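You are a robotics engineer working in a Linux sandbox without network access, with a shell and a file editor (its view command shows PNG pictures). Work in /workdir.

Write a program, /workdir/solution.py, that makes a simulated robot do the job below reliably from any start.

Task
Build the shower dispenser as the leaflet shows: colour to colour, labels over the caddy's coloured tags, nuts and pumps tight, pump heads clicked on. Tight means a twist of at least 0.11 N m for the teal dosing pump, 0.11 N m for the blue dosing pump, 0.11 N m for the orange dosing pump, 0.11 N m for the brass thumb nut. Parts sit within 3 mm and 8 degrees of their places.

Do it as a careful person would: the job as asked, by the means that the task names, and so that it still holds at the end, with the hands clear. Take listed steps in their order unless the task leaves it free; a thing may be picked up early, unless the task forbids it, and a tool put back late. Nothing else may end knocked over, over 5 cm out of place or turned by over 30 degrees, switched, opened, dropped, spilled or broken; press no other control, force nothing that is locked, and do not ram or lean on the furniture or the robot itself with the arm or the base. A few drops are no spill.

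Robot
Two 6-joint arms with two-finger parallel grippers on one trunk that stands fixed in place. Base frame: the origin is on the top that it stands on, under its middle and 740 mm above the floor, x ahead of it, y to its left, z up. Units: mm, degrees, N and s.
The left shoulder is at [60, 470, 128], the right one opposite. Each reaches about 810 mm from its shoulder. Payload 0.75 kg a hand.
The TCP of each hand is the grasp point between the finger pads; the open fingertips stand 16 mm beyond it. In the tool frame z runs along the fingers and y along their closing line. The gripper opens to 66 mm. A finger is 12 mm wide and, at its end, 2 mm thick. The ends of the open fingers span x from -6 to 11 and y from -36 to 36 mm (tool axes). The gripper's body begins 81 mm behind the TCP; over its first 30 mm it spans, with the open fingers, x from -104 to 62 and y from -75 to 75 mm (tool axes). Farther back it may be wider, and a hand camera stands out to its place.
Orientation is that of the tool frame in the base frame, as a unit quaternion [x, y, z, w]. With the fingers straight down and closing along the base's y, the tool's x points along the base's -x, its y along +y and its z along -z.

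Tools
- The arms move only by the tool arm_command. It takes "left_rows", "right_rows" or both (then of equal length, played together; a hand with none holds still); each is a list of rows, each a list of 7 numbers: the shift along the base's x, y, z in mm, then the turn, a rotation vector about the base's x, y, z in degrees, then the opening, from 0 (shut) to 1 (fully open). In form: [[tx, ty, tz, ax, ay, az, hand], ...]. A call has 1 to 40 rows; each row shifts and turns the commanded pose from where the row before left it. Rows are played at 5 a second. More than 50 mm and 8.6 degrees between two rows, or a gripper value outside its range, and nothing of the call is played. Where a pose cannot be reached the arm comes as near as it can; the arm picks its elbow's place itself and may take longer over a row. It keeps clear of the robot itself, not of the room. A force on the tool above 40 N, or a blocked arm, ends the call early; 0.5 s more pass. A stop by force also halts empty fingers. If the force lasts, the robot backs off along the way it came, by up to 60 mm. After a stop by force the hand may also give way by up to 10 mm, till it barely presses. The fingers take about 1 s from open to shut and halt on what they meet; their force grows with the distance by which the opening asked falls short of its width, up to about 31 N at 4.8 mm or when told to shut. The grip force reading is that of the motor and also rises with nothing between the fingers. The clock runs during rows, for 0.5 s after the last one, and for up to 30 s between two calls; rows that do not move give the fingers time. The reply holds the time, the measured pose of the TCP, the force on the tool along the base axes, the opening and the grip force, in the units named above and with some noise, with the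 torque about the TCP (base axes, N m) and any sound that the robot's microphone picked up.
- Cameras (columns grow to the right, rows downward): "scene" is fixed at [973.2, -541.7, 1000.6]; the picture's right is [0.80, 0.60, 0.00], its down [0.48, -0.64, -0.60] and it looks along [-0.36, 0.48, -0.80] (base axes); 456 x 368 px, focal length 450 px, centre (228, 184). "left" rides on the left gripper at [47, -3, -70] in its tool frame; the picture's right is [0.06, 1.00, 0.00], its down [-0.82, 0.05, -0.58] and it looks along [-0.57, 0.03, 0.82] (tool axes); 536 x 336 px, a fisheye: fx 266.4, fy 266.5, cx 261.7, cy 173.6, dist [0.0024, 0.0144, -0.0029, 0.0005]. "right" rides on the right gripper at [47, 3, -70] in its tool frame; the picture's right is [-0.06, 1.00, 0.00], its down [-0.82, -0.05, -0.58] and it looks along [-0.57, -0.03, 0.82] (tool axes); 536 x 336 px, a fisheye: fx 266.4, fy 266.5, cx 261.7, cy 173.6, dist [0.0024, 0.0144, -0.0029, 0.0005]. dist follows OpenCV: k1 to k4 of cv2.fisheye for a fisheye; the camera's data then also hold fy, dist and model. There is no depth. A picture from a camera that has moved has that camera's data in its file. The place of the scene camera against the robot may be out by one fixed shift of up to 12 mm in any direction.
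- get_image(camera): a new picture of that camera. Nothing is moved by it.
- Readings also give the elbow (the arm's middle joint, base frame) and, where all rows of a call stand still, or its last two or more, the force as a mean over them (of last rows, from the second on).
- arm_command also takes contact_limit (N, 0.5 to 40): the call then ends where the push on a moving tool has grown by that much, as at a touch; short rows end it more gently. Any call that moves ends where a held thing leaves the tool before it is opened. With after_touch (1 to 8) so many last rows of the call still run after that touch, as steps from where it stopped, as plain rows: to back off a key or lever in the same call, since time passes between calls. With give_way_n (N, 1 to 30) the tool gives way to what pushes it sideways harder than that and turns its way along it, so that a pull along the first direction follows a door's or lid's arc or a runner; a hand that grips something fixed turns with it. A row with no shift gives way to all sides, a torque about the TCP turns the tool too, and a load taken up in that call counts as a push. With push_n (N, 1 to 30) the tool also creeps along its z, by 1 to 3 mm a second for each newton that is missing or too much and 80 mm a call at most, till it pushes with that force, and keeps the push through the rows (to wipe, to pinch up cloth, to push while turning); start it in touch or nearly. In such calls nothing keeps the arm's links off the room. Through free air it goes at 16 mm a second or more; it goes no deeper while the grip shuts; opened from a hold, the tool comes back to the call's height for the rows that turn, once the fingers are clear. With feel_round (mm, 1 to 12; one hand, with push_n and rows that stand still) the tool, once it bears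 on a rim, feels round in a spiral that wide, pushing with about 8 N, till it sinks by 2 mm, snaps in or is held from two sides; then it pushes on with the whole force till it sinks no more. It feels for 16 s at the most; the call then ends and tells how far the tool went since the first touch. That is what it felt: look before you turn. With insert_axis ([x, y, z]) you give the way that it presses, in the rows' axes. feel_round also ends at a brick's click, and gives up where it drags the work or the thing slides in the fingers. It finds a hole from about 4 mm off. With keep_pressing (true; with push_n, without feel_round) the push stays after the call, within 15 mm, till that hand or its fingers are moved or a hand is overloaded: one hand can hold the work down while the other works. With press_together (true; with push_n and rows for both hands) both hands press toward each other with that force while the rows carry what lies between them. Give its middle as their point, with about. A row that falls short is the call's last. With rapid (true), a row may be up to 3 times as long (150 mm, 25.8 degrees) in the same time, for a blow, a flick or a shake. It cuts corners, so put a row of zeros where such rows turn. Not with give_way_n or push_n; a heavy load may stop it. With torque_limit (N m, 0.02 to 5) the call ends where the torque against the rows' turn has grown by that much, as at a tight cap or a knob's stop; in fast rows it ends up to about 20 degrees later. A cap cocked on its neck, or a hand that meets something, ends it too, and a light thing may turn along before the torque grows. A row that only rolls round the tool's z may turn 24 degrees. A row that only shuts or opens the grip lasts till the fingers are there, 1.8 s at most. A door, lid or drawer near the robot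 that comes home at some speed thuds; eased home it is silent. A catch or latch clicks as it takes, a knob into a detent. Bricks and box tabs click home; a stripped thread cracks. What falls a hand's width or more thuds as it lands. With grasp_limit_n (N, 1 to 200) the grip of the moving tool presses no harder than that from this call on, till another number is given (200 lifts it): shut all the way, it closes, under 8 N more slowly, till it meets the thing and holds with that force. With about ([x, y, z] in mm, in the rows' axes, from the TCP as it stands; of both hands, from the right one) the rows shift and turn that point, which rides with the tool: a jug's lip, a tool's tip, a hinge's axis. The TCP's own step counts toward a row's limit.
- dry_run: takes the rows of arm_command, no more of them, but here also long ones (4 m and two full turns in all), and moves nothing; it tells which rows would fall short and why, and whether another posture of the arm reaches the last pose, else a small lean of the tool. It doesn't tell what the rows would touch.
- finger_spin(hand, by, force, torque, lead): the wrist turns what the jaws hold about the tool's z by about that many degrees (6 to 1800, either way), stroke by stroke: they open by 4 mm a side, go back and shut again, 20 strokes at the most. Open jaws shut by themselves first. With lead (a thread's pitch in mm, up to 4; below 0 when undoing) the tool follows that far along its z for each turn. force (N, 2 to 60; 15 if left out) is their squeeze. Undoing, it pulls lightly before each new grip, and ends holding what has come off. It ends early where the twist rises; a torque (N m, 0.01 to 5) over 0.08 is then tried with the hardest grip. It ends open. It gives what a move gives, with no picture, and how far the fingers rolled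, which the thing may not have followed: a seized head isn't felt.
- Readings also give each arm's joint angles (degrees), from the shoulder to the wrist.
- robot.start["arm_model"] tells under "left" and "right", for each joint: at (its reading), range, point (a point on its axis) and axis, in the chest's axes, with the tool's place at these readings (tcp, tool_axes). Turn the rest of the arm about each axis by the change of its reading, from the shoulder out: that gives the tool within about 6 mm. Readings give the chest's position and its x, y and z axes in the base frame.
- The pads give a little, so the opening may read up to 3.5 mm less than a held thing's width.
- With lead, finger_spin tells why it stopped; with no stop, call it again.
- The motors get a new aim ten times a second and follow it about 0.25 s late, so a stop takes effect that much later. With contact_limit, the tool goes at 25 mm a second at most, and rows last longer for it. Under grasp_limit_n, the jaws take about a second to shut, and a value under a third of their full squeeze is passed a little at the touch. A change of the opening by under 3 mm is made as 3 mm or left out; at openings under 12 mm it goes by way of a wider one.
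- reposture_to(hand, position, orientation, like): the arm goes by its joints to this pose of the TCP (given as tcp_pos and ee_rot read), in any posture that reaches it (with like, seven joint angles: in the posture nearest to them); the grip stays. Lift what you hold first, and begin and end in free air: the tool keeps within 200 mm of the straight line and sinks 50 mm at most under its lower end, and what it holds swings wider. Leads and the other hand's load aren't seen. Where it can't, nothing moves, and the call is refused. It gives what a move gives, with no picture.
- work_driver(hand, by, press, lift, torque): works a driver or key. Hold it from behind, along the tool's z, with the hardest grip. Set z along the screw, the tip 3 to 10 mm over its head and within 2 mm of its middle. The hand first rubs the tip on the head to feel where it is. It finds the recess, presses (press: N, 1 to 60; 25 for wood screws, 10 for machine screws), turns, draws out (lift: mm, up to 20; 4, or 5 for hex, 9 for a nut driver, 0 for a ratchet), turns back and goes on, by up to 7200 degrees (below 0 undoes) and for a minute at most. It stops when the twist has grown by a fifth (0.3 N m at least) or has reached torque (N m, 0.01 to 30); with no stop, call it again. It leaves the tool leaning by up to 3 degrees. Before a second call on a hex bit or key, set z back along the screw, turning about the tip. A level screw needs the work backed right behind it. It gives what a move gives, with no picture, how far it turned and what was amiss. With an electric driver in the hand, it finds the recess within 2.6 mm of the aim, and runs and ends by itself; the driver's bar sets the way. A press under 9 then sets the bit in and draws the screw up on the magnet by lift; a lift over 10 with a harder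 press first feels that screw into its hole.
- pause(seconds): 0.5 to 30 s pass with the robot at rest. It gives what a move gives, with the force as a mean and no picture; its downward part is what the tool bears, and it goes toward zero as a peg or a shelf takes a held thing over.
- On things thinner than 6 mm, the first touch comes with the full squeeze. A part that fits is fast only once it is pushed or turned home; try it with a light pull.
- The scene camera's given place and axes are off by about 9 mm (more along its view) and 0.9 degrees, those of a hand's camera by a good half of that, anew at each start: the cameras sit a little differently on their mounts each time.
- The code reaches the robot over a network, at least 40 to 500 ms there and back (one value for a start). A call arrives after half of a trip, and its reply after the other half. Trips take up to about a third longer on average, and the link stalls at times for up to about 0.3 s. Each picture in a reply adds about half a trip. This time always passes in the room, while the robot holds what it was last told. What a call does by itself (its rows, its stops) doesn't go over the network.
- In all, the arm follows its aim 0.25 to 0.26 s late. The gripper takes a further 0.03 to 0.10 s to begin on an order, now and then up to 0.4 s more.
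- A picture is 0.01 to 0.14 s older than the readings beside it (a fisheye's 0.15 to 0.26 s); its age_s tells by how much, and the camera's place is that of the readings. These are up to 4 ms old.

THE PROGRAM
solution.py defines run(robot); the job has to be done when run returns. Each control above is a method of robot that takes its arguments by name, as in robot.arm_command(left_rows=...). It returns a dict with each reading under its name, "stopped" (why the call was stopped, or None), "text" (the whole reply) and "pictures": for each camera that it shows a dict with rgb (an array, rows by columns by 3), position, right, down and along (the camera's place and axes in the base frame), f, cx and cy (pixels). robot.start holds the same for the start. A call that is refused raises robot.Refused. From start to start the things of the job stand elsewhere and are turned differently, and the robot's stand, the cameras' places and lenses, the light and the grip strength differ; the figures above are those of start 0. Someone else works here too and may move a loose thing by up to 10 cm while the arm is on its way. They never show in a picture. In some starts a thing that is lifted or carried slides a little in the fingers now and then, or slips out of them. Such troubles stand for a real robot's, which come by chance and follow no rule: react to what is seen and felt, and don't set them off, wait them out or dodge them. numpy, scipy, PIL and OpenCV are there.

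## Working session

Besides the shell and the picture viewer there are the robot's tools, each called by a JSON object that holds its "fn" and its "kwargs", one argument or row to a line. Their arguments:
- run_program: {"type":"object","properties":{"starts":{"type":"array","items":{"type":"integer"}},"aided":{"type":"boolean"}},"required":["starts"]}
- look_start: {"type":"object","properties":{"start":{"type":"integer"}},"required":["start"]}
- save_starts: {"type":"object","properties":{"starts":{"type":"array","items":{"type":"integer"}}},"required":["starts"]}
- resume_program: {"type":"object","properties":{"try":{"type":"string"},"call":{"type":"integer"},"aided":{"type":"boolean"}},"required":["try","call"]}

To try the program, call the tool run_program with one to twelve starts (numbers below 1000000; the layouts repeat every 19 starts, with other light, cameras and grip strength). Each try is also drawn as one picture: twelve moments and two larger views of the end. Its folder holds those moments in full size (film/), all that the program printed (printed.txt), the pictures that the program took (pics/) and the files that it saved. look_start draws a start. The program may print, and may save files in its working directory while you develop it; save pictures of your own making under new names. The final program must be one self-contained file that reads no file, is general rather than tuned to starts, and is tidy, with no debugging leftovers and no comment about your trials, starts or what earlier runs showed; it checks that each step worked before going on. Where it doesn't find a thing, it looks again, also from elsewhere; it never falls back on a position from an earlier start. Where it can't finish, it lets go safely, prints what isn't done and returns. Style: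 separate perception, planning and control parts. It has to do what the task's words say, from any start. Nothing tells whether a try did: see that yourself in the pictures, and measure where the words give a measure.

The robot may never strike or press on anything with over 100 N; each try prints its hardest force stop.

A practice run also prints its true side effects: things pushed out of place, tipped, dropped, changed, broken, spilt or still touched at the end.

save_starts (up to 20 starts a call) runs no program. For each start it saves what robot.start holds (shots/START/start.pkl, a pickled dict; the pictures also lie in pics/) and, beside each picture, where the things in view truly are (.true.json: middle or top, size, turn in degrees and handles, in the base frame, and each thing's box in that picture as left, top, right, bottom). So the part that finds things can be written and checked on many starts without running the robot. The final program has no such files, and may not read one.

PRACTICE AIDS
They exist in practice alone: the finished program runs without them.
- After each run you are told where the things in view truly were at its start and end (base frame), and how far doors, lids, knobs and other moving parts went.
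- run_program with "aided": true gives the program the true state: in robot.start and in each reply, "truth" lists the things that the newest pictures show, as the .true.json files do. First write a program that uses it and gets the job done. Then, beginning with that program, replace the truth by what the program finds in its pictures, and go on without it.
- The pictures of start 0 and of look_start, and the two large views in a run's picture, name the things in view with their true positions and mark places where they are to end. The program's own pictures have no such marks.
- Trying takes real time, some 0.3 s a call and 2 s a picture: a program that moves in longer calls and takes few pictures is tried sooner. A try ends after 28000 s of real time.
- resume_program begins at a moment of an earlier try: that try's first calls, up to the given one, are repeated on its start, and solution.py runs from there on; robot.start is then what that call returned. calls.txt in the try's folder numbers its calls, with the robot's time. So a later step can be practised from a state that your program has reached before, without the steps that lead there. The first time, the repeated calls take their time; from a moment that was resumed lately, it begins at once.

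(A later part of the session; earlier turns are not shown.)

```bash
cd /workdir/dev; cat things.py room.py
```

```text
from shapes import *
# The caddy's frame has x along its length and the tags towards -y; labels and nozzles also face their part's -y.

COLOURS = ("teal", "blue", "orange")
SOCKETS, STUDS = (-66.7, 0.0, 66.7), (-118.9, 118.9)
SOCKET_WIDTH, SOCKET_FLOOR, SOCKET_TOP = 55.2, 8.0, 27.3
BAR_SEAT, BAR_TOP, STUD_TOP, NECK_TOP = 110.0, 116.0, 128.0, 130.0
TUBE_LENGTH, STEM_TOP, TRAY_FLOOR = 86.2, 38.4, 4.0


def caddy_shape(_):
    s, wall = Shape(5), 3.0
    s.prism(rectangle(265.8, 78.6), 0, SOCKET_FLOOR, "grey", foot=False)
    for x in SOCKETS:
        for sign in (-1, 1):
            out = sign * (SOCKET_WIDTH - wall) / 2
            s.prism(rectangle(SOCKET_WIDTH, wall, 0, (x, out)), SOCKET_FLOOR, SOCKET_TOP, None)
            s.prism(rectangle(wall, SOCKET_WIDTH, 0, (x + out, 0)), SOCKET_FLOOR, SOCKET_TOP, None)
        for size, sign in ((SOCKET_WIDTH, 1), (SOCKET_WIDTH - 2 * wall, -1)):
            corners = rectangle(size, size, 0, (x, 0))
            for a, b in zip(corners, np.roll(corners, -1, 0)):
                face = sign * unit(np.cross(np.r_[b - a, 0], Z))
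                s.edge(np.r_[a, SOCKET_TOP], np.r_[b, SOCKET_TOP], Z, face, "dark")
                s.edge(np.r_[a, SOCKET_FLOOR], np.r_[b, SOCKET_FLOOR], face, -Z, "dark")
    for x in STUDS:
        s.lathe([(5.55, SOCKET_FLOOR), (5.55, BAR_SEAT)], "metal", (x, 0), foot=False)
        s.lathe([(2.3, BAR_SEAT), (2.3, STUD_TOP)], "metal", (x, 0), foot=False)
    return s.done()


def bottle_shape(paint):
    s = Shape(4)
    s.loft([(rectangle(44.2, 44.2, 6.7), 0), (rectangle(48, 48, 8.6), 1.9), (rectangle(48, 48, 8.6), 96),
            (rectangle(42.4, 42.4, 8.6), 100)], paint, corner=8.6)
    s.lathe([(12, 100), (12, 122)], paint, foot=False)
    s.ring(at_height(circle(8.5), 122), Z, "dark")
    return s.done()


def bar_shape(paint):
    s = Shape(5)
    s.prism(rectangle(263.5, 44), 0, 6, None)
    s.ring(at_height(rectangle(263.5, 44), 6), Z, paint)
    for x in SOCKETS:
        s.ring(at_height(circle(13.8, (x, 0), 24), 6), Z, paint, hole=True)
    for x in STUDS:
        s.ring(at_height(circle(4, (x, 0), 12), 6), Z, paint, hole=True)
    return s.done()


def nut_shape(paint):
    s = Shape(2.5)
    s.lathe([(11.4, 0), (12.8, 1.4), (12.8, 14.5), (11.3, 16)], paint)
    return s.done()


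def pump_shape(paint):
    s = Shape(3)
    s.lathe([(16.2, 0), (16.2, 17.2), (14.8, 18.6)], paint)
    s.lathe([(5.9, 18.6), (5.9, 29.7)], "white", foot=False)
    s.lathe([(3.4, 29.7), (3.4, STEM_TOP)], "white", foot=False)
    s.lathe([(2.15, -20.9), (6.4, -16.6), (6.4, 0)], "white", foot=False, top=False)
    s.lathe([(2.15, -TUBE_LENGTH), (2.15, -20.9)], "white", top=False)
    return s.done()


def head_shape(paint):
    s = Shape(2.5)
    s.lathe([(11.5, 0), (11.5, 16.3), (9.8, 18)], paint)
    s.prism(rectangle(7.3, 22.7, 0, (0, -20.35)), 11.2, 15.7, paint)
    return s.done()


def tray_shape(depth, rack):
    s, width, rim = Shape(10), 237.0, 4.0
    s.prism(rectangle(width, depth, 10), 0, 12.7, "grey", solid=False)
    s.prism(rectangle(width, depth), 0, TRAY_FLOOR, None)
    for sign in (-1, 1):
        s.prism(rectangle(width, rim, 0, (0, sign * (depth - rim) / 2)), 0, 13, None)
        s.prism(rectangle(rim, depth, 0, (sign * (width - rim) / 2, 0)), 0, 13, None)
        if rack:
            s.prism(rectangle(rim, 40, 0, (sign * 98, 95)), 0, 93, None)
    if rack:
        s.prism(rectangle(200, 40, 0, (0, 95)), 93, 97, "grey")
    return s.done()


def leaflet_shape(_):
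    s, width, foot, top = Shape(12), 427.0, np.array([-93.0, 0.0]), np.array([57.0, 266.0])
    board = np.array([(-width / 2, *foot), (width / 2, *foot), (width / 2, *top), (-width / 2, *top)])
    face = unit(np.cross(board[1] - board[0], board[2] - board[1]))
    for a, b, paint in zip(board, np.roll(board, -1, 0), ("grey", "grey", "white", "grey")):
        s.edge(a, b, face, unit(np.cross(b - a, face)), paint, drawn=True)
    for k in range(14):
        (y, z), back = foot + (top - foot) * k / 14, 100.0
        s.prism(rectangle(width, back - y, 0, (0, (back + y) / 2)), z, z + top[1] / 14, None)
    s.solids = s.solids[::3]
    return s.done()


FINGER = np.array([
    # z, then from and to along x, then from and to along y, counted from the pad's face
    (15.4, -1.5, 8.6, 0, 1.6), (-25.6, -15.5, 16.7, 3, 20), (-45, -24, 29, 4, 33), (-81, -36, 29, 8, 50)])


@functools.lru_cache(None)
def finger_shape(opening):
    """The fingers in the tool's frame, with the edges that the hand's own camera sees against the room."""
    s = Shape(3)
    for sign in (-1, 1):
        sections = [(rectangle(x1 - x0, y1 - y0, 0, ((x0 + x1) / 2, sign * (opening + y0 + y1) / 2)), z)
                    for z, x0, x1, y0, y1 in FINGER[::-1]]
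        for pair in zip(sections, sections[1:]):
            s.loft(pair, None)
        for a, b, out in (((9, 2.3, 13.8), (16.3, 19.3, -24), 1), ((7.1, 0, 15.4), (0, 0, 15.4), -1),
                          ((-2.1, 0.15, 13.4), (-17.3, 3.74, -35.6), -1)):
            a, b = ((np.array(p) + Y * opening / 2) * (1, sign, 1) for p in (a, b))
            s.edge(a, b, -Z, out * sign * Y, "dark", drawn=True)
    return s.done()


# ======================================================================================
# The things of the job
# ======================================================================================


class Kind:
    """What the things of one sort share.
    heart, bulk: the middle of the main body (its height) and its radius;
    period: the turn about z after which a part serves equally well, 0 for a round one;
    rests: (turn, height of the heart, period of its outline's heading) for each way in which it can lie;
    grips: (height, width, step of the headings, lowest place of the fingertips, cost) for each place to take it."""

    def __init__(self, build, heart, bulk, period, rests, grips=()):
        self.build, self.heart, self.bulk = build, heart * Z, bulk
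        self.period, self.rests, self.grips = period, rests, grips


UPRIGHT, LYING = np.eye(3), ry(-90)
CADDY = Kind(caddy_shape, 20, 40, 360, [(UPRIGHT, 20, 180)])
LEAFLET = Kind(leaflet_shape, 130, 90, 360, [(UPRIGHT, 130, 360)])
PARTS_TRAY = Kind(lambda _: tray_shape(266, True), 12, 90, 360, [(UPRIGHT, 12, 360)])
BOTTLE_TRAY = Kind(lambda _: tray_shape(278, False), 12, 90, 180, [(UPRIGHT, 12, 180)])
BOTTLE = Kind(bottle_shape, 55, 26, 360, [(UPRIGHT, 55, 90), (LYING, 24, 360)],
              [(115, 24, 15, 102.5, 0), (84, 48, 90, 60, 6)])
BAR = Kind(bar_shape, 3, 22, 180, [(UPRIGHT, 15, 180), (UPRIGHT, 3, 180)],
           [(3, 44, 180, -5, 0), (5, 44, 180, 1.2, 25)])
NUT = Kind(nut_shape, 8, 12, 0, [(UPRIGHT, 8, 0), (LYING, 12.8, 180)], [(10, 25.6, 15, 2.5, 0)])
PUMP = Kind(pump_shape, 9, 15, 0, [(ry(tilt - 90), 16.5, 360) for tilt in (0, 13, -13, -25)], [(9.5, 32.4, 15, -3, 0)])
HEAD = Kind(head_shape, 9, 11, 360,
            [(UPRIGHT, 9, 360), (rx(180), 9, 360), (LYING @ rz(-14), 11.5, 360), (LYING @ rz(194), 11.5, 360)],
            [(11.5, 23, 15, 3, 0)])


class Thing:
    """A thing, where it was last seen (T) and, once it is fitted, where it sits in the caddy's frame (seat)."""

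    def __init__(self, name, kind, paint=None):
        self.name, self.kind, self.paint, self.shape = name, kind, paint, kind.build(paint)
        self.T = self.seat = None

    def heart(self):
        return apply(self.T, self.kind.heart)


class World:
    def __init__(self):
        self.caddy, self.leaflet = Thing("caddy", CADDY), Thing("leaflet", LEAFLET)
        self.trays = [Thing("parts tray", PARTS_TRAY), Thing("bottle tray", BOTTLE_TRAY)]
        self.bottles = [Thing(f"{c} bottle", BOTTLE, c) for c in COLOURS]
        self.bar = Thing("locking bar", BAR, "metal")
        self.nuts = [Thing(f"{which} nut", NUT, "brass") for which in ("first", "second")]
        self.pumps = [Thing(f"{c} pump", PUMP, c) for c in COLOURS]
        self.heads = [Thing(f"{c} pump head", HEAD, c) for c in COLOURS]
        self.parts = self.bottles + [self.bar] + self.pumps + self.heads + self.nuts
        self.socket = {}

    def things(self, *without):
        every = [self.caddy, self.leaflet] + self.trays + self.parts
        return [t for t in every if t.T is not None and t not in without]

    def placed(self, *without):
        return [(t.shape, t.T) for t in self.things(*without)]

    def fitted(self):
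        return [t for t in self.parts if t.seat is not None]

    def assembly(self):
        """The shape of the caddy with all that is fitted to it."""
        whole = Shape(5)
        whole.add(self.caddy.shape, np.zeros(3))
        for part in self.fitted():
            whole.add(part.shape, part.seat)
        return whole.done()

    def put_caddy(self, T):
        self.caddy.T = T
        for part in self.fitted():
            part.T = T @ pose(p=part.seat)

    def floor(self, point):
        return TRAY_FLOOR * any(np.all(np.abs(apply(inv(t.T), point)[:2]) < t.shape.boxes[0, 3:5])
                                for t in self.trays if t.T is not None)

    def resting(self, kind, rest, point, heading):
        """The pose of a thing that lies in this way with its heart over the point."""
        R, height, _ = rest
        floor = self.floor((point[0], point[1], 0)) if kind.grips else 0.0
        return pose(rz(heading) @ R, (point[0], point[1], floor + height)) @ pose(p=-kind.heart)
from things import *
# ======================================================================================
# Clearance
# ======================================================================================

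BODY = np.array(
    [(x, y, -103, 22) for x in (-23, 23) for y in (-53, -27, 0, 27, 53)]
    + [(x, y, -84, 3) for x in (-42, 0, 42) for y in (-72, -36, 36, 72)]
    + [(47, 0, -76, 18), (42, 0, -105, 22), (0, 0, -145, 45), (0, 0, -200, 48), (-55, 0, -103, 22)]
    + [(-82, y, z, 22) for y in (-6, 6) for z in (-103, -120)] + [(-100, y, -85, 4) for y in (-21, 21)], float)


@functools.lru_cache(None)
def finger_spheres(opening):
    """Small spheres (centre and radius, tool frame) over the surface of the fingers."""
    spheres = []
    for z in (15.5, 10, 4, -4, -14, -26, -40, -55, -70):
        x0, x1, y0, y1 = (np.interp(-z, -FINGER[:, 0], FINGER[:, k]) for k in (1, 2, 3, 4))
        radius = np.interp(z, (-70, 0, 16), (4, 1, 0.5))
        spheres += [(x, sign * (opening / 2 + y), z, radius) for sign in (-1, 1) for x in np.linspace(x0 - 1, x1 + 1, 3)
                    for y in (y0 + radius, y1)]
    return np.array(spheres)


@functools.lru_cache(None)
def shape_spheres(shape):
    _, first = np.unique(np.round(shape.points / 9), axis=0, return_index=True)
    return np.c_[shape.points[first], np.ones(len(first))]


def moved(T, spheres):
    return np.c_[apply(T, spheres[:, :3]), spheres[:, 3]]


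class Room:
    """The table and some placed shapes, to keep clear of."""

    FAR = 25.0

    def __init__(self, placed, table=0.0):
        boxes = np.vstack([shape.boxes for shape, _ in placed])
        self.axes = np.vstack([np.tile(T[:3, :3], (len(shape.boxes), 1, 1)) for shape, T in placed])
        self.centres = np.vstack([apply(T, shape.boxes[:, :3]) for shape, T in placed])
        self.half, self.corner, self.table = boxes[:, 3:6], boxes[:, 6:], table

    def distances(self, points, near=slice(None)):
        """Distance of each point (columns) from each box (rows)."""
        out = np.abs((points - self.centres[near, None]) @ self.axes[near]) - self.half[near, None]
        corner = self.corner[near]
        a, b = out[..., 0] + corner, out[..., 1] + corner
        flat = np.hypot(np.maximum(a, 0), np.maximum(b, 0)) + np.minimum(np.maximum(a, b), 0) - corner
        return np.hypot(np.maximum(flat, 0), np.maximum(out[..., 2], 0)) + np.minimum(np.maximum(flat, out[..., 2]), 0)

    def gap(self, spheres):
        points, radii = spheres[:, :3], spheres[:, 3]
        middle = points.mean(0)
        near = self.distances(middle[None])[:, 0] < (np.linalg.norm(points - middle, axis=1) + radii).max() + self.FAR
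        least = min(self.FAR, (points[:, 2] - radii).min() - self.table)
        return min(least, (self.distances(points, near) - radii).min()) if near.any() else least

    def hand_gap(self, T, opening):
        return min(self.gap(moved(T, finger_spheres(round(opening)))), self.gap(moved(T, BODY)) - 3)

    def arm_gap(self, side, q, T, opening):
        """Clearance of the hand and the forearm, from the room and from each other."""
        elbow, wrist = chain(side, q)[2][2:4]
        forearm = np.c_[np.linspace(wrist, elbow, 7), np.full(7, 42.0)]
        block = np.linalg.norm(forearm[1:, :3] - apply(T, (-82, 0, -120)), axis=1).min() - 60
        return min(self.hand_gap(T, opening), self.gap(forearm), block)
```

```bash
cd /workdir/dev; cat camera.py calib.py eyes.py
```

```text
from room import *
# ======================================================================================
# Perception: pictures, and fitting shapes to their edges
# ======================================================================================

HUES = {"teal": unit((-0.93, -0.21)), "blue": unit((-0.6, 0.47)), "orange": unit((0.25, -1.0)), "brass": unit((0.25, -1.0))}
OPPONENTS = {"teal": (-1, 0.8, 0.2), "blue": (-0.8, -0.2, 1), "orange": (0.6, 0.4, -1)}


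def paintness(paint, rgb):
    """A measure, nearly free of exposure, that is higher on this paint than on what usually surrounds it."""
    red, green, blue = np.moveaxis(np.log(rgb + 12), -1, 0)
    if paint in HUES:
        (u, v), a, b = HUES[paint], red - green, blue - green
        return np.maximum(a * u + b * v - np.abs(a * v - b * u), 0)
    if paint == "white":
        return np.minimum(np.minimum(red, green), blue)
    if paint in ("dark", "metal"):
        return -np.maximum(np.maximum(red, green), blue)
    return 1.5 * (blue - red)


def sample(image, pixels):
    """Bilinear samples of an image at an array of pixels (rows x columns x 2)."""
    pixels = np.asarray(pixels, np.float32)
    return cv2.remap(image, pixels[..., 0], pixels[..., 1], cv2.INTER_LINEAR, borderMode=cv2.BORDER_REPLICATE)


class View:
    """One picture, its lens, and the place of its camera."""

    def __init__(self, picture):
        self.rgb = np.asarray(picture["rgb"], np.float32)
        self.height, self.width = self.rgb.shape[:2]
        self.focal = np.array([picture["f"], picture.get("fy", picture["f"])], float)
        self.centre = np.array([picture["cx"], picture["cy"]], float) - 0.5
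        self.dist = np.asarray(picture["dist"], float) if picture.get("model") == "fisheye" else None
        axes = np.array([picture["right"], picture["down"], picture["along"]], float).T
        self.given = self.camera = pose(Rotation.from_matrix(axes).as_matrix(), picture["position"])
        self.doubt = (0.4, 0.15)
        self.usable = np.ones((self.height, self.width), bool)
        self.cache = {}

    def bend(self, angle):
        k, a = self.dist.tolist(), angle ** 2
        return angle * (1 + a * (k[0] + a * (k[1] + a * (k[2] + a * k[3]))))

    def project(self, points):
        """Pixels of points given in the camera's frame."""
        flat, depth = points[..., :2], points[..., 2:]
        if self.dist is None:
            scaled = flat / np.maximum(depth, 1e-3)
        else:
            off = np.sqrt(flat[..., :1] ** 2 + flat[..., 1:] ** 2 + 1e-12)
            scaled = flat * (self.bend(np.arctan2(off, depth)) / off)
        return scaled * self.focal.astype(points.dtype) + self.centre.astype(points.dtype)

    def pixels_of(self, points):
        return self.project(apply(inv(self.camera), points))

    def blank(self, bodies):
        """Leaves out the lens's dark corners, and convex bodies given by their corners in the camera's frame."""
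        mask = cv2.circle(np.zeros((self.height, self.width), np.uint8), tuple(self.centre.astype(int)), 298, 1, -1)
        for corners in bodies:
            points = np.linspace(corners, np.roll(corners, len(corners) // 2, 0), 5).reshape(-1, 3)
            cv2.fillConvexPoly(mask, cv2.convexHull(np.round(self.project(points)).astype(np.int32)), 0)
        self.usable = cv2.erode(mask, np.ones((7, 7), np.uint8)) > 0

    def unblanked(self):
        view = copy.copy(self)
        view.usable, view.cache = np.ones_like(self.usable), {}
        return view

    def sees(self, pixels):
        u, v = np.round(pixels[..., 0]).astype(int), np.round(pixels[..., 1]).astype(int)
        inside = (u >= 2) & (v >= 2) & (u < self.width - 2) & (v < self.height - 2)
        return inside & self.usable[v.clip(0, self.height - 1), u.clip(0, self.width - 1)]

    def painted(self, paint, blur):
        if (paint, blur) not in self.cache:
            plain = paintness(paint, cv2.GaussianBlur(self.rgb, (0, 0), 0.7))
            self.cache[paint, blur] = cv2.GaussianBlur(plain.astype(np.float32), (0, 0), blur)
        return self.cache[paint, blur]

    def slopes(self, paint, blur):
        """Per pixel, the direction in which the paint fades (shorter where faint), and whether the pixel counts."""
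        if (paint, blur, "slopes") not in self.cache:
            level = self.painted(paint, blur)
            slope = np.dstack([cv2.Sobel(level, cv2.CV_32F, 1, 0), cv2.Sobel(level, cv2.CV_32F, 0, 1)]) / -8
            slope /= np.sqrt((slope ** 2).sum(2, keepdims=True) + (0.05 / blur) ** 2)
            counts = np.pad(self.usable[2:-2, 2:-2], 2)[..., None].astype(np.float32)
            self.cache[paint, blur, "slopes"] = np.dstack([slope * counts, counts])
        return self.cache[paint, blur, "slopes"]


def visible_edges(view, shape, T, others=(), in_picture=True):
    """Index, pixel and outward pixel normal of the edge samples that show with the shape at T (camera frame).
    The others are (shape, pose) pairs, also in the camera's frame, that may stand in the way."""
    eye = inv(T)[:3, 3]
    to_eye = eye - shape.points
    first, second = (shape.first * to_eye).sum(1) > 0, (shape.second * to_eye).sum(1) > 0
    index = np.flatnonzero(np.where(shape.drawn, first, first != second))
    if in_picture:
        index = index[view.sees(view.project(apply(T, shape.points[index])))]
    index = index[~shape.hides(eye, shape.points[index])]
    for other, place in others:
        back = inv(place)
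        index = index[~other.hides(back[:3, 3], apply(back @ T, shape.points[index]))]
    points = shape.points[index]
    pixels = view.project(apply(T, points))
    along = view.project(apply(T, points + 0.1 * shape.tangents[index])) - pixels
    normals = np.c_[along[:, 1], -along[:, 0]] / np.maximum(np.linalg.norm(along, axis=1, keepdims=True), 1e-9)
    out = shape.second[index] + shape.first[index] * ~shape.drawn[index, None]
    outward = view.project(apply(T, points + 0.1 * out)) - pixels
    return index, pixels, normals * np.where((outward * normals).sum(1) < 0, -1, 1)[:, None]


def match_shifts(view, shape, T, shifts, step, others=(), most=90):
    """For the shape at T moved by each shift (camera frame): the summed agreement of its outline with the picture,
    and the number of samples that count."""
    index, _, normals = visible_edges(view, shape, T, others, in_picture=False)
    chosen = np.linspace(0, len(index) - 1, min(most, len(index))).astype(int)
    wanted = 0.5 * step * view.focal[0] / length(apply(T, shape.middle))
    blur = min((1.0, 1.5, 2.2, 3.3, 5.0, 7.5), key=lambda b: abs(math.log(b / wanted)))
    total, count = np.zeros(len(shifts)), np.zeros(len(shifts))
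    for paint in set(shape.paints[index[chosen]]):
        part = chosen[shape.paints[index[chosen]] == paint]
        points = apply(T, shape.points[index[part]]).astype(np.float32) + shifts.astype(np.float32)[:, None]
        found = sample(view.slopes(paint, blur), view.project(points))
        agreement = found[..., 0] * normals[part, 0] + found[..., 1] * normals[part, 1]
        total += (agreement * np.abs(agreement)).sum(1)
        count += found[..., 2].sum(1)
    return total / max(len(chosen), 1), count / max(len(chosen), 1)


def edge_offsets(view, pixels, normals, paints, spread):
    """How far along each normal the picture shows the edge (pixels), and how far that is to be believed (0 to 1)."""
    steps = grid(math.ceil(2.5 * spread + 3), 0.5)
    line = pixels[:, None] + steps[:, None] * normals[:, None]
    sideways = normals[:, None, ::-1] * (1, -1)
    colour = sum(sample(view.rgb, line + k * sideways) for k in (-1, 0, 1)) / 3
    light = (colour / 255) ** 1.4
    rise = np.linalg.norm(light[:, 4:-2] - light[:, 2:-4], axis=2)
    clear = np.linalg.norm(np.log((colour[:, 6:] + 25) / (colour[:, :-6] + 25)), axis=2)
    for paint in set(paints) - {"metal"}:
        part = paints == paint
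        level = paintness(paint, colour[part])
        clear[part] = np.minimum(clear[part], 2 * (level[:, :-6] - level[:, 6:]))
        if paint in HUES:
            level = colour[part] @ OPPONENTS[paint] if paint in OPPONENTS else level
            rise[part] = np.maximum(level[:, 2:-4] - level[:, 4:-2], 0)
    before, here, after = rise[:, :-2], rise[:, 1:-1], rise[:, 2:]
    peak = (here > before) & (here >= after)
    places = steps[4:-4] + 0.25 * np.clip((before - after) / np.minimum(before - 2 * here + after, -1e-9), -2, 2)
    odds = peak * np.clip((clear[:, 1:-1] - 0.04) / 0.25, 0, 1.5) * np.exp(-0.5 * (places / spread) ** 2)
    odds *= np.sqrt(here / np.maximum(cv2.dilate(here, np.ones((1, 9))), 1e-9))
    rows, best = np.arange(len(odds)), odds.argmax(1)
    return places[rows, best], odds[rows, best] / (odds.sum(1) + 0.1)


class Sighting:
    """What one picture tells of a shape's pose in the camera's frame: a quadratic in a twist of the pose T."""

    def __init__(self, view, T, information, pull, quality, count):
        self.view, self.T, self.information, self.pull = view, T, information, pull
        self.quality, self.count = quality, count

    def equations(self, shift, turn):
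        """Rows A and values b with A @ twist = b at unit noise, where the camera's place is doubtful by so much."""
        eye = inv(self.T)[:3, 3]
        swing = np.vstack([np.radians(np.cross(eye, np.eye(3))).T, np.eye(3)]) * turn
        doubt = np.diag([shift ** 2] * 3 + [0] * 3) + swing @ swing.T
        soften = np.linalg.inv(np.eye(6) + self.information @ doubt)
        values, vectors = np.linalg.eigh(soften @ self.information)
        root = np.sqrt(np.maximum(values, 1e-9))
        return root[:, None] * vectors.T, vectors.T @ soften @ self.pull / root


def sight(view, shape, guess, sigma, spread=4.0, others=(), start=None):
    """Fits a shape to the edges of one picture. The pose (camera frame) is believed to lie within sigma, a twist in
    the shape's own frame, of the guess; the search begins at start, up to spread pixels off."""
    T = guess if start is None else start
    prior = np.diag(np.r_[1 / np.square(sigma), 1 / 0.3 ** 2])
    swell = 0.0
    for width in np.r_[np.geomspace(spread, 0.9, 3 + int(3 * math.log(spread))), 0.8, 0.8]:
        index, pixels, normals = visible_edges(view, shape, T, others)
        if len(index) < 8:
            return None
        offsets, belief = edge_offsets(view, pixels + swell * normals, normals, shape.paints[index], width)
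        points = shape.points[index]
        moved = [view.project(apply(T @ twist(0.01 * e), points)) for e in np.eye(6)]
        A = np.array([((m - pixels) * normals).sum(1) / 0.01 for m in moved] + [np.ones(len(index))]).T
        weights = belief / (0.4 * width) ** 2 / max(1.0, belief.sum() / 30)
        H, g = A.T @ (A * weights[:, None]), A.T @ (weights * offsets)
        x = np.linalg.solve(H + prior, g - prior @ np.r_[untwist(inv(guess) @ T), swell])
        last, last_swell, T, swell = T, swell, T @ twist(x[:6]), swell + x[6]
    share = H[:6, 6] / (H[6, 6] + prior[6, 6])
    quality = np.mean(np.minimum(belief / 0.7, 1) * (np.abs(offsets - A @ x) < 0.9))
    seen = Sighting(view, last, H[:6, :6] - np.outer(share, H[6, :6]),
                    g[:6] - share * (g[6] - prior[6, 6] * last_swell), quality, len(index))
    seen.fitted = T
    return seen
from camera import *
# ======================================================================================
# Perception: where hands, cameras and things truly are
# ======================================================================================


class ArmModel:
    """Turns joint readings into true poses. Its errors are the joints' offsets, their flex under weight, a twist of
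    the shoulder, the lengths of the two long links, and a twist of the camera on its mount."""

    SIGMA = np.r_[1.5, 1.5, 2, 3, 3, 5,  1e-3, 0.03, 0.15, 0.3, 0.3, 0.4,  4, 4, 2, 0.2, 0.2, 1e-3,  1, 1,
                  4, 4, 7, 0.4, 0.4, 0.4]

    def __init__(self, side, mount):
        self.side, self.given_mount = side, mount
        self.errors = np.zeros(len(self.SIGMA))

    def tool(self, q, errors=None, weight=None):
        e = self.errors if errors is None else errors
        weight = weight_torques(self.side, q) if weight is None else weight
        T, _, points = chain(self.side, q + e[:6] + e[6:12] * weight)
        T = shifted(T, e[18] * unit(points[2] - points[1]) + e[19] * unit(points[3] - points[2]) - points[0])
        return shifted(twist(e[12:18]) @ T, points[0])

    def mount(self, errors=None):
        return self.given_mount @ twist((self.errors if errors is None else errors)[20:])

    def camera(self, view, errors=None):
        return self.tool(view.joints, errors, view.weight) @ self.mount(errors)

    def joints_for(self, T, exact=True):
        """Joint readings at which the tool truly has the pose T; None if it is out of reach."""
        shoulder = SHOULDER[self.side]
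        q = ik(self.side, shifted(inv(twist(self.errors[12:18])) @ shifted(T, -shoulder), shoulder))
        if q is not None:
            q -= self.errors[:6]
        for _ in range(2 if exact and within_limits(q) else 0):
            q += np.linalg.solve(jacobian(self.side, q), step_between(self.tool(q), T))
        return q if within_limits(q) else None


class SceneModel:
    """The fixed camera; its errors are a twist of its given place."""

    SIGMA = np.array([10, 10, 15, 0.8, 0.8, 0.8])

    def __init__(self):
        self.errors = np.zeros(6)

    def camera(self, view, errors=None):
        return view.given @ twist(self.errors if errors is None else errors)


def small_twists(poses):
    turns = poses[:, [2, 0, 1], [1, 2, 0]] - poses[:, [1, 2, 0], [2, 0, 1]]
    return np.c_[poses[:, :3, 3], np.degrees(turns / 2)]


def calibrate(models, groups):
    """Sets the models' errors so that all sightings agree, and returns the things' poses. A group is (guess, sigma,
    sightings) of one thing that stood still; without a guess, the sightings are of the fingers."""
    sizes = [len(m.errors) for m in models] + [6] * len(groups)
    spans = [slice(end - size, end) for size, end in zip(sizes, np.cumsum(sizes))]
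    sigma = np.concatenate([m.SIGMA for m in models] + [s for _, s, _ in groups])
    x = np.concatenate([m.errors for m in models] + [np.zeros(6 * len(groups))])
    links = [(s, guess, spans[models.index(s.view.model)], span, s.equations(0.25, 0.08))
             for (guess, _, seen), span in zip(groups, spans[len(models):]) for s in seen]
    for tolerance in (1000, 100, 30, 10, 5, 4, 4):
        H, g, eyes = np.diag(1 / sigma ** 2), x / sigma ** 2, {}
        for s, guess, own, thing, (A, b) in links:
            model, key = s.view.model, (id(s.view), guess is None)
            if key not in eyes:
                nudged = x[own] + 0.01 * np.eye(len(x[own]) + 1, len(x[own]), -1)
                eyes[key] = np.array([inv(model.mount(e) if guess is None else model.camera(s.view, e)) for e in nudged])
            seen = eyes[key] if guess is None else eyes[key] @ guess @ twist(x[thing])
            r = A @ untwist(inv(s.T) @ seen[0]) - b
            J = np.zeros((6, len(x)))
            J[:, own] = A @ small_twists(inv(seen[0]) @ seen[1:]).T / 0.01
            J[:, thing] = 0 if guess is None else A
            s.misfit = length(r)
            weight = 1 / (1 + r @ r / tolerance ** 2)
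            H, g = H + weight * J.T @ J, g + weight * J.T @ r
        x -= np.linalg.solve(H, g)
    for model, span in zip(models, spans):
        model.errors = x[span]
    return [None if guess is None else guess @ twist(x[span]) for (guess, _, _), span in zip(groups, spans[len(models):])]


def fuse(guess, sigma, sightings):
    """The pose of a thing, believed to lie within sigma of the guess, from sightings by cameras of known place."""
    T, prior = guess, np.diag(1 / np.square(sigma))
    equations = [s.equations(*s.view.doubt) for s in sightings]
    for tolerance in (100, 10, 4, 4):
        H, g = prior.copy(), prior @ untwist(inv(guess) @ T)
        for s, (A, b) in zip(sightings, equations):
            r = A @ untwist(inv(s.view.camera @ s.T) @ T) - b
            s.misfit = length(r)
            weight = 1 / (1 + r @ r / tolerance ** 2)
            H, g = H + weight * A.T @ A, g + weight * A.T @ r
        T = T @ twist(-np.linalg.solve(H, g))
    return T
from calib import *
# ======================================================================================
# Perception: finding things
# ======================================================================================

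TABLE = np.stack(np.meshgrid(np.arange(200.0, 800, 4), np.arange(-720.0, 720, 4), indexing="ij"), -1)


def in_the_way(view, others, point, radius):
    """Those of the placed shapes that may hide something within radius of the point, in the camera's frame."""
    back = inv(view.camera)
    ray, near = apply(back, point), []
    for shape, T in others:
        middle = apply(back @ T, shape.middle)
        if length(middle - ray * np.clip(middle @ ray / (ray @ ray), 0, 1)) < shape.radius + radius:
            near.append((shape, back @ T))
    return near


def in_plain_sight(view, points, others):
    seen = view.sees(view.pixels_of(points))
    local = apply(inv(view.camera), points)
    for shape, T in in_the_way(view, others, points.mean(0), np.ptp(points, axis=0).max()):
        seen &= ~shape.hides(inv(T)[:3, 3], apply(inv(T), local))
    return seen


def best_views(views, point, radius, others, count):
    """The views that show most of what lies round a point, and show it largest."""
    points = point + radius * np.array([(0, 0, 0), X, -X, Y, -Y, 0.5 * Z])
    worth = [in_plain_sight(v, points, others).mean() ** 2 * v.focal[0] / (length(v.camera[:3, 3] - point) + 150)
             for v in views]
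    return [views[k] for k in np.argsort(worth)[::-1][:count] if worth[k] > 0]


def search(views, shape, poses, shifts, step, others):
    """The best of the poses, each moved by each shift, with its agreement with the pictures (up to 1)."""
    total, count = np.zeros((2, len(poses), len(shifts)))
    for view in views:
        back = inv(view.camera)
        hiding = in_the_way(view, others, apply(poses[0], shape.middle), shape.radius)
        for k, T in enumerate(poses):
            t, c = match_shifts(view, shape, back @ T, shifts @ back[:3, :3].T, step, hiding)
            total[k] += t
            count[k] += c
    scores = total / (count + 0.25)
    k, j = np.unravel_index(scores.argmax(), scores.shape)
    return shifted(poses[k], shifts[j]), scores[k, j]


def level_shifts(reach, step):
    return np.array([(a, b, 0) for a in grid(reach, step) for b in grid(reach, step)])


def turn_step(shape, step):
    return math.degrees(1.5 * step / shape.radius)


def turned(T, yaw, pivot):
    """A pose turned about the upright through a point of its own."""
    return pose(rz(yaw) @ T[:3, :3], apply(T, pivot)) @ pose(p=-pivot)


def narrow(views, shape, T, reach, turn, others):
    """Searches round a pose on the level, in ever finer steps."""
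    step = max(reach / 6, 1.5)
    while True:
        poses = [turned(T, yaw, shape.middle) for yaw in grid(turn, turn_step(shape, step))]
        T, score = search(views, shape, poses, level_shifts(reach, step), step, others)
        if step <= 2.5:
            return T, score
        reach, turn, step = 1.2 * step, min(turn, turn_step(shape, step)), step / 2.5


def sightings(views, shape, T, sigma, slack, others, good=0.45):
    """Fits the shape, which is within slack of the pose T, to each picture that shows enough of it."""
    found = []
    for view in views:
        middle = apply(T, shape.middle)
        spread = np.clip(slack * view.focal[0] / length(view.camera[:3, 3] - middle), 1.5, 7)
        seen = sight(view, shape, inv(view.camera) @ T, sigma, spread, in_the_way(view, others, middle, shape.radius))
        if seen and seen.quality > good and seen.count >= 20:
            found.append(seen)
    return found


def rest_sigma(kind, T):
    """How far a resting thing's pose may be from a guess, as a twist in its own frame."""
    if abs(T[2, 2]) < 0.99 or kind is BAR:
        return np.r_[np.abs(T[:3, :3].T) @ (5, 5, 2), (3, 1, 3) if kind is BAR else (6, 6, 1)]
    return np.array([5, 5, 0.7, 0.3, 0.3, 6 if kind.period else 0.1])


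def spots(views, thing):
    """Places on the table that stand out in a part's colour, the most striking first."""
    points = np.dstack([TABLE, np.full(TABLE.shape[:2], thing.kind.rests[0][1] + 2.0)]).astype(np.float32)
    size, total, count = thing.kind.bulk / 6, 0.0, 0.0
    for view in views:
        local = apply(inv(view.camera), points).astype(np.float32)
        pixels = view.project(local)
        seen = view.sees(pixels).astype(np.float32)
        level = seen * sample(view.painted(thing.paint, 1.0), pixels)
        near, wide = (cv2.GaussianBlur(level, (0, 0), s) / (cv2.GaussianBlur(seen, (0, 0), s) + 0.01)
                      for s in (size, 4 * size))
        weight = seen * np.minimum(view.focal[0] / np.linalg.norm(local, axis=2), 1) ** 2
        total, count = total + weight * np.sqrt(np.maximum(near - wide, 0)), count + weight
    score = cv2.GaussianBlur((total / (count + 0.1)).astype(np.float32), (0, 0), 1)
    peaks = np.argwhere((score == cv2.dilate(score, np.ones((9, 9)))) & (score > 0.15))
    return [points[i, j].astype(float) for i, j in sorted(peaks, key=lambda p: -score[tuple(p)])]


class Eyes:
    """Takes pictures, keeps the models of arms and cameras true, and tells the world where things are."""

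    def __init__(self, robot, world, arms):
        self.robot, self.world, self.arms = robot, world, arms
        self.scene = SceneModel()
        self.groups = []

    def view(self, picture, arm=None):
        view = View(picture)
        view.model = arm.model if arm else self.scene
        if arm:
            view.joints = (arm.q + joints_near(arm.side, view.given @ inv(arm.model.given_mount), arm.q)) / 2
            view.weight, view.opening = weight_torques(arm.side, view.joints), arm.width
        else:
            view.doubt = (2.0, 0.1)
        self.place(view)
        return view

    def take(self, arm=None):
        time.sleep(0.2)
        name = arm.side if arm else "scene"
        return self.view(self.robot.get_image(camera=name)["pictures"][name], arm)

    def place(self, view):
        """Sets a view's camera by its model, and blanks out the hand's own fingers."""
        view.camera = view.model.camera(view)
        if view.model is not self.scene:
            view.fingers = finger_shape(round(view.opening, 1))
            view.blank(apply(inv(view.model.mount()), np.array(view.fingers.outlines)))

    def recalibrate(self, views):
        poses = calibrate([arm.model for arm in self.arms] + [self.scene], self.groups)
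        self.groups = [(T, sigma, seen) for T, (_, sigma, seen) in zip(poses, self.groups)]
        for view in views:
            self.place(view)
        return poses

    def learn_fingers(self, views):
        """Finds where each hand's camera sits against its fingers."""
        shifts = np.array(list(itertools.product(grid(12, 2), grid(12, 2), grid(15, 3))))
        for arm in self.arms:
            found, guess = [], inv(arm.model.mount())
            for view in (v.unblanked() for v in views if v.model is arm.model and len(found) < 4):
                scores = match_shifts(view, view.fingers, guess, shifts @ guess[:3, :3].T, 2)[0]
                start = guess @ pose(p=shifts[scores.argmax()])
                seen = sight(view, view.fingers, guess, (8, 8, 12, 0.5, 0.5, 0.8), 5, start=start)
                found += [seen] if seen and seen.quality > 0.7 else []
            self.groups.append((None, np.ones(6), found))
        self.recalibrate(views)

    def learn_arms(self, views):
        """Calibrates arms and cameras on pictures of the caddy, which stands on the table."""
        caddy, found = self.world.caddy, {}
        self.groups.append(None)
        for reach, view in itertools.product((45, 8), views):
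            if best_views([view], caddy.heart(), 60, [], 1):
                T, _ = narrow([view], caddy.shape, caddy.T, reach, reach / 4.5, [])
                seen = sightings([view], caddy.shape, T, (8, 8, 12, 4, 4, 4), 8 if reach > 10 else 3, [], 0.55)
                if seen and seen[0].count > 80:
                    found[id(view)] = seen[0]
                    self.groups[-1] = (caddy.T, np.array([30, 30, 0.1, 0.02, 0.02, 5]), list(found.values()))
                    caddy.T = levelled(self.recalibrate(views)[-1])
        if not found:
            self.groups.pop()
        return {arm.side: sum(s.view.model is arm.model and s.misfit < 6 for s in found.values()) for arm in self.arms}

    def fit(self, thing, T, views, slack=3.0):
        """Fits a loose thing near the pose T: its pose, the sightings, and how well the pictures bear it out."""
        others, sigma = self.world.placed(thing), rest_sigma(thing.kind, T)
        views = best_views(views, apply(T, thing.kind.heart), thing.kind.bulk, others, 5)
        guess, seen = T, []
        for width in (slack, 1.0):
            seen = sightings(views, thing.shape, T, sigma, width, others)
            T = fuse(guess, sigma, seen)
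        proof = search(views[:3], thing.shape, [T], np.zeros((1, 3)), 1.5, others)[1] if seen else 0.0
        return T, seen, proof

    def find(self, thing, views, seeds=None, reach=None):
        """Searches the pictures for a loose thing, in any way that it can lie, round the seeds or wherever its
        colour shows. Returns its sightings, and sets its pose."""
        kind, others = thing.kind, self.world.placed(thing)
        if seeds is None:
            taken = Room(self.world.placed(thing, *self.world.trays))
            seeds = [p for p in spots(views, thing) if taken.distances(p[None]).min() > 0.4 * kind.bulk][:5]
        reach = reach or 0.9 * kind.bulk
        step, leads = min(reach / 2.6, 0.25 * kind.bulk + 2.5, 14), []
        for seed in seeds:
            near = best_views(views, np.r_[seed[:2], kind.rests[0][1]], max(reach / 2, kind.bulk), others, 3)
            for rest in kind.rests if near else ():
                headings = np.linspace(0, rest[2], 1 + int(rest[2] / turn_step(thing.shape, step)), endpoint=False)
                poses = [self.world.resting(kind, rest, seed, heading) for heading in headings]
                leads.append((*search(near, thing.shape, poses, level_shifts(reach, step), step, others), near))
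        best = None, [], 0.0
        leads.sort(key=lambda lead: -lead[1])
        for T, _, near in (lead for lead in leads[:4] if lead[1] > 0.65 * leads[0][1]):
            T, _ = narrow(near, thing.shape, T, 1.2 * step, turn_step(thing.shape, step), others)
            best = max(best, self.fit(thing, T, views), key=lambda fitted: fitted[2])
        thing.T, thing.proof = best[0] if best[2] > 0.2 else None, best[2]
        return best[1] if thing.T is not None else []
```

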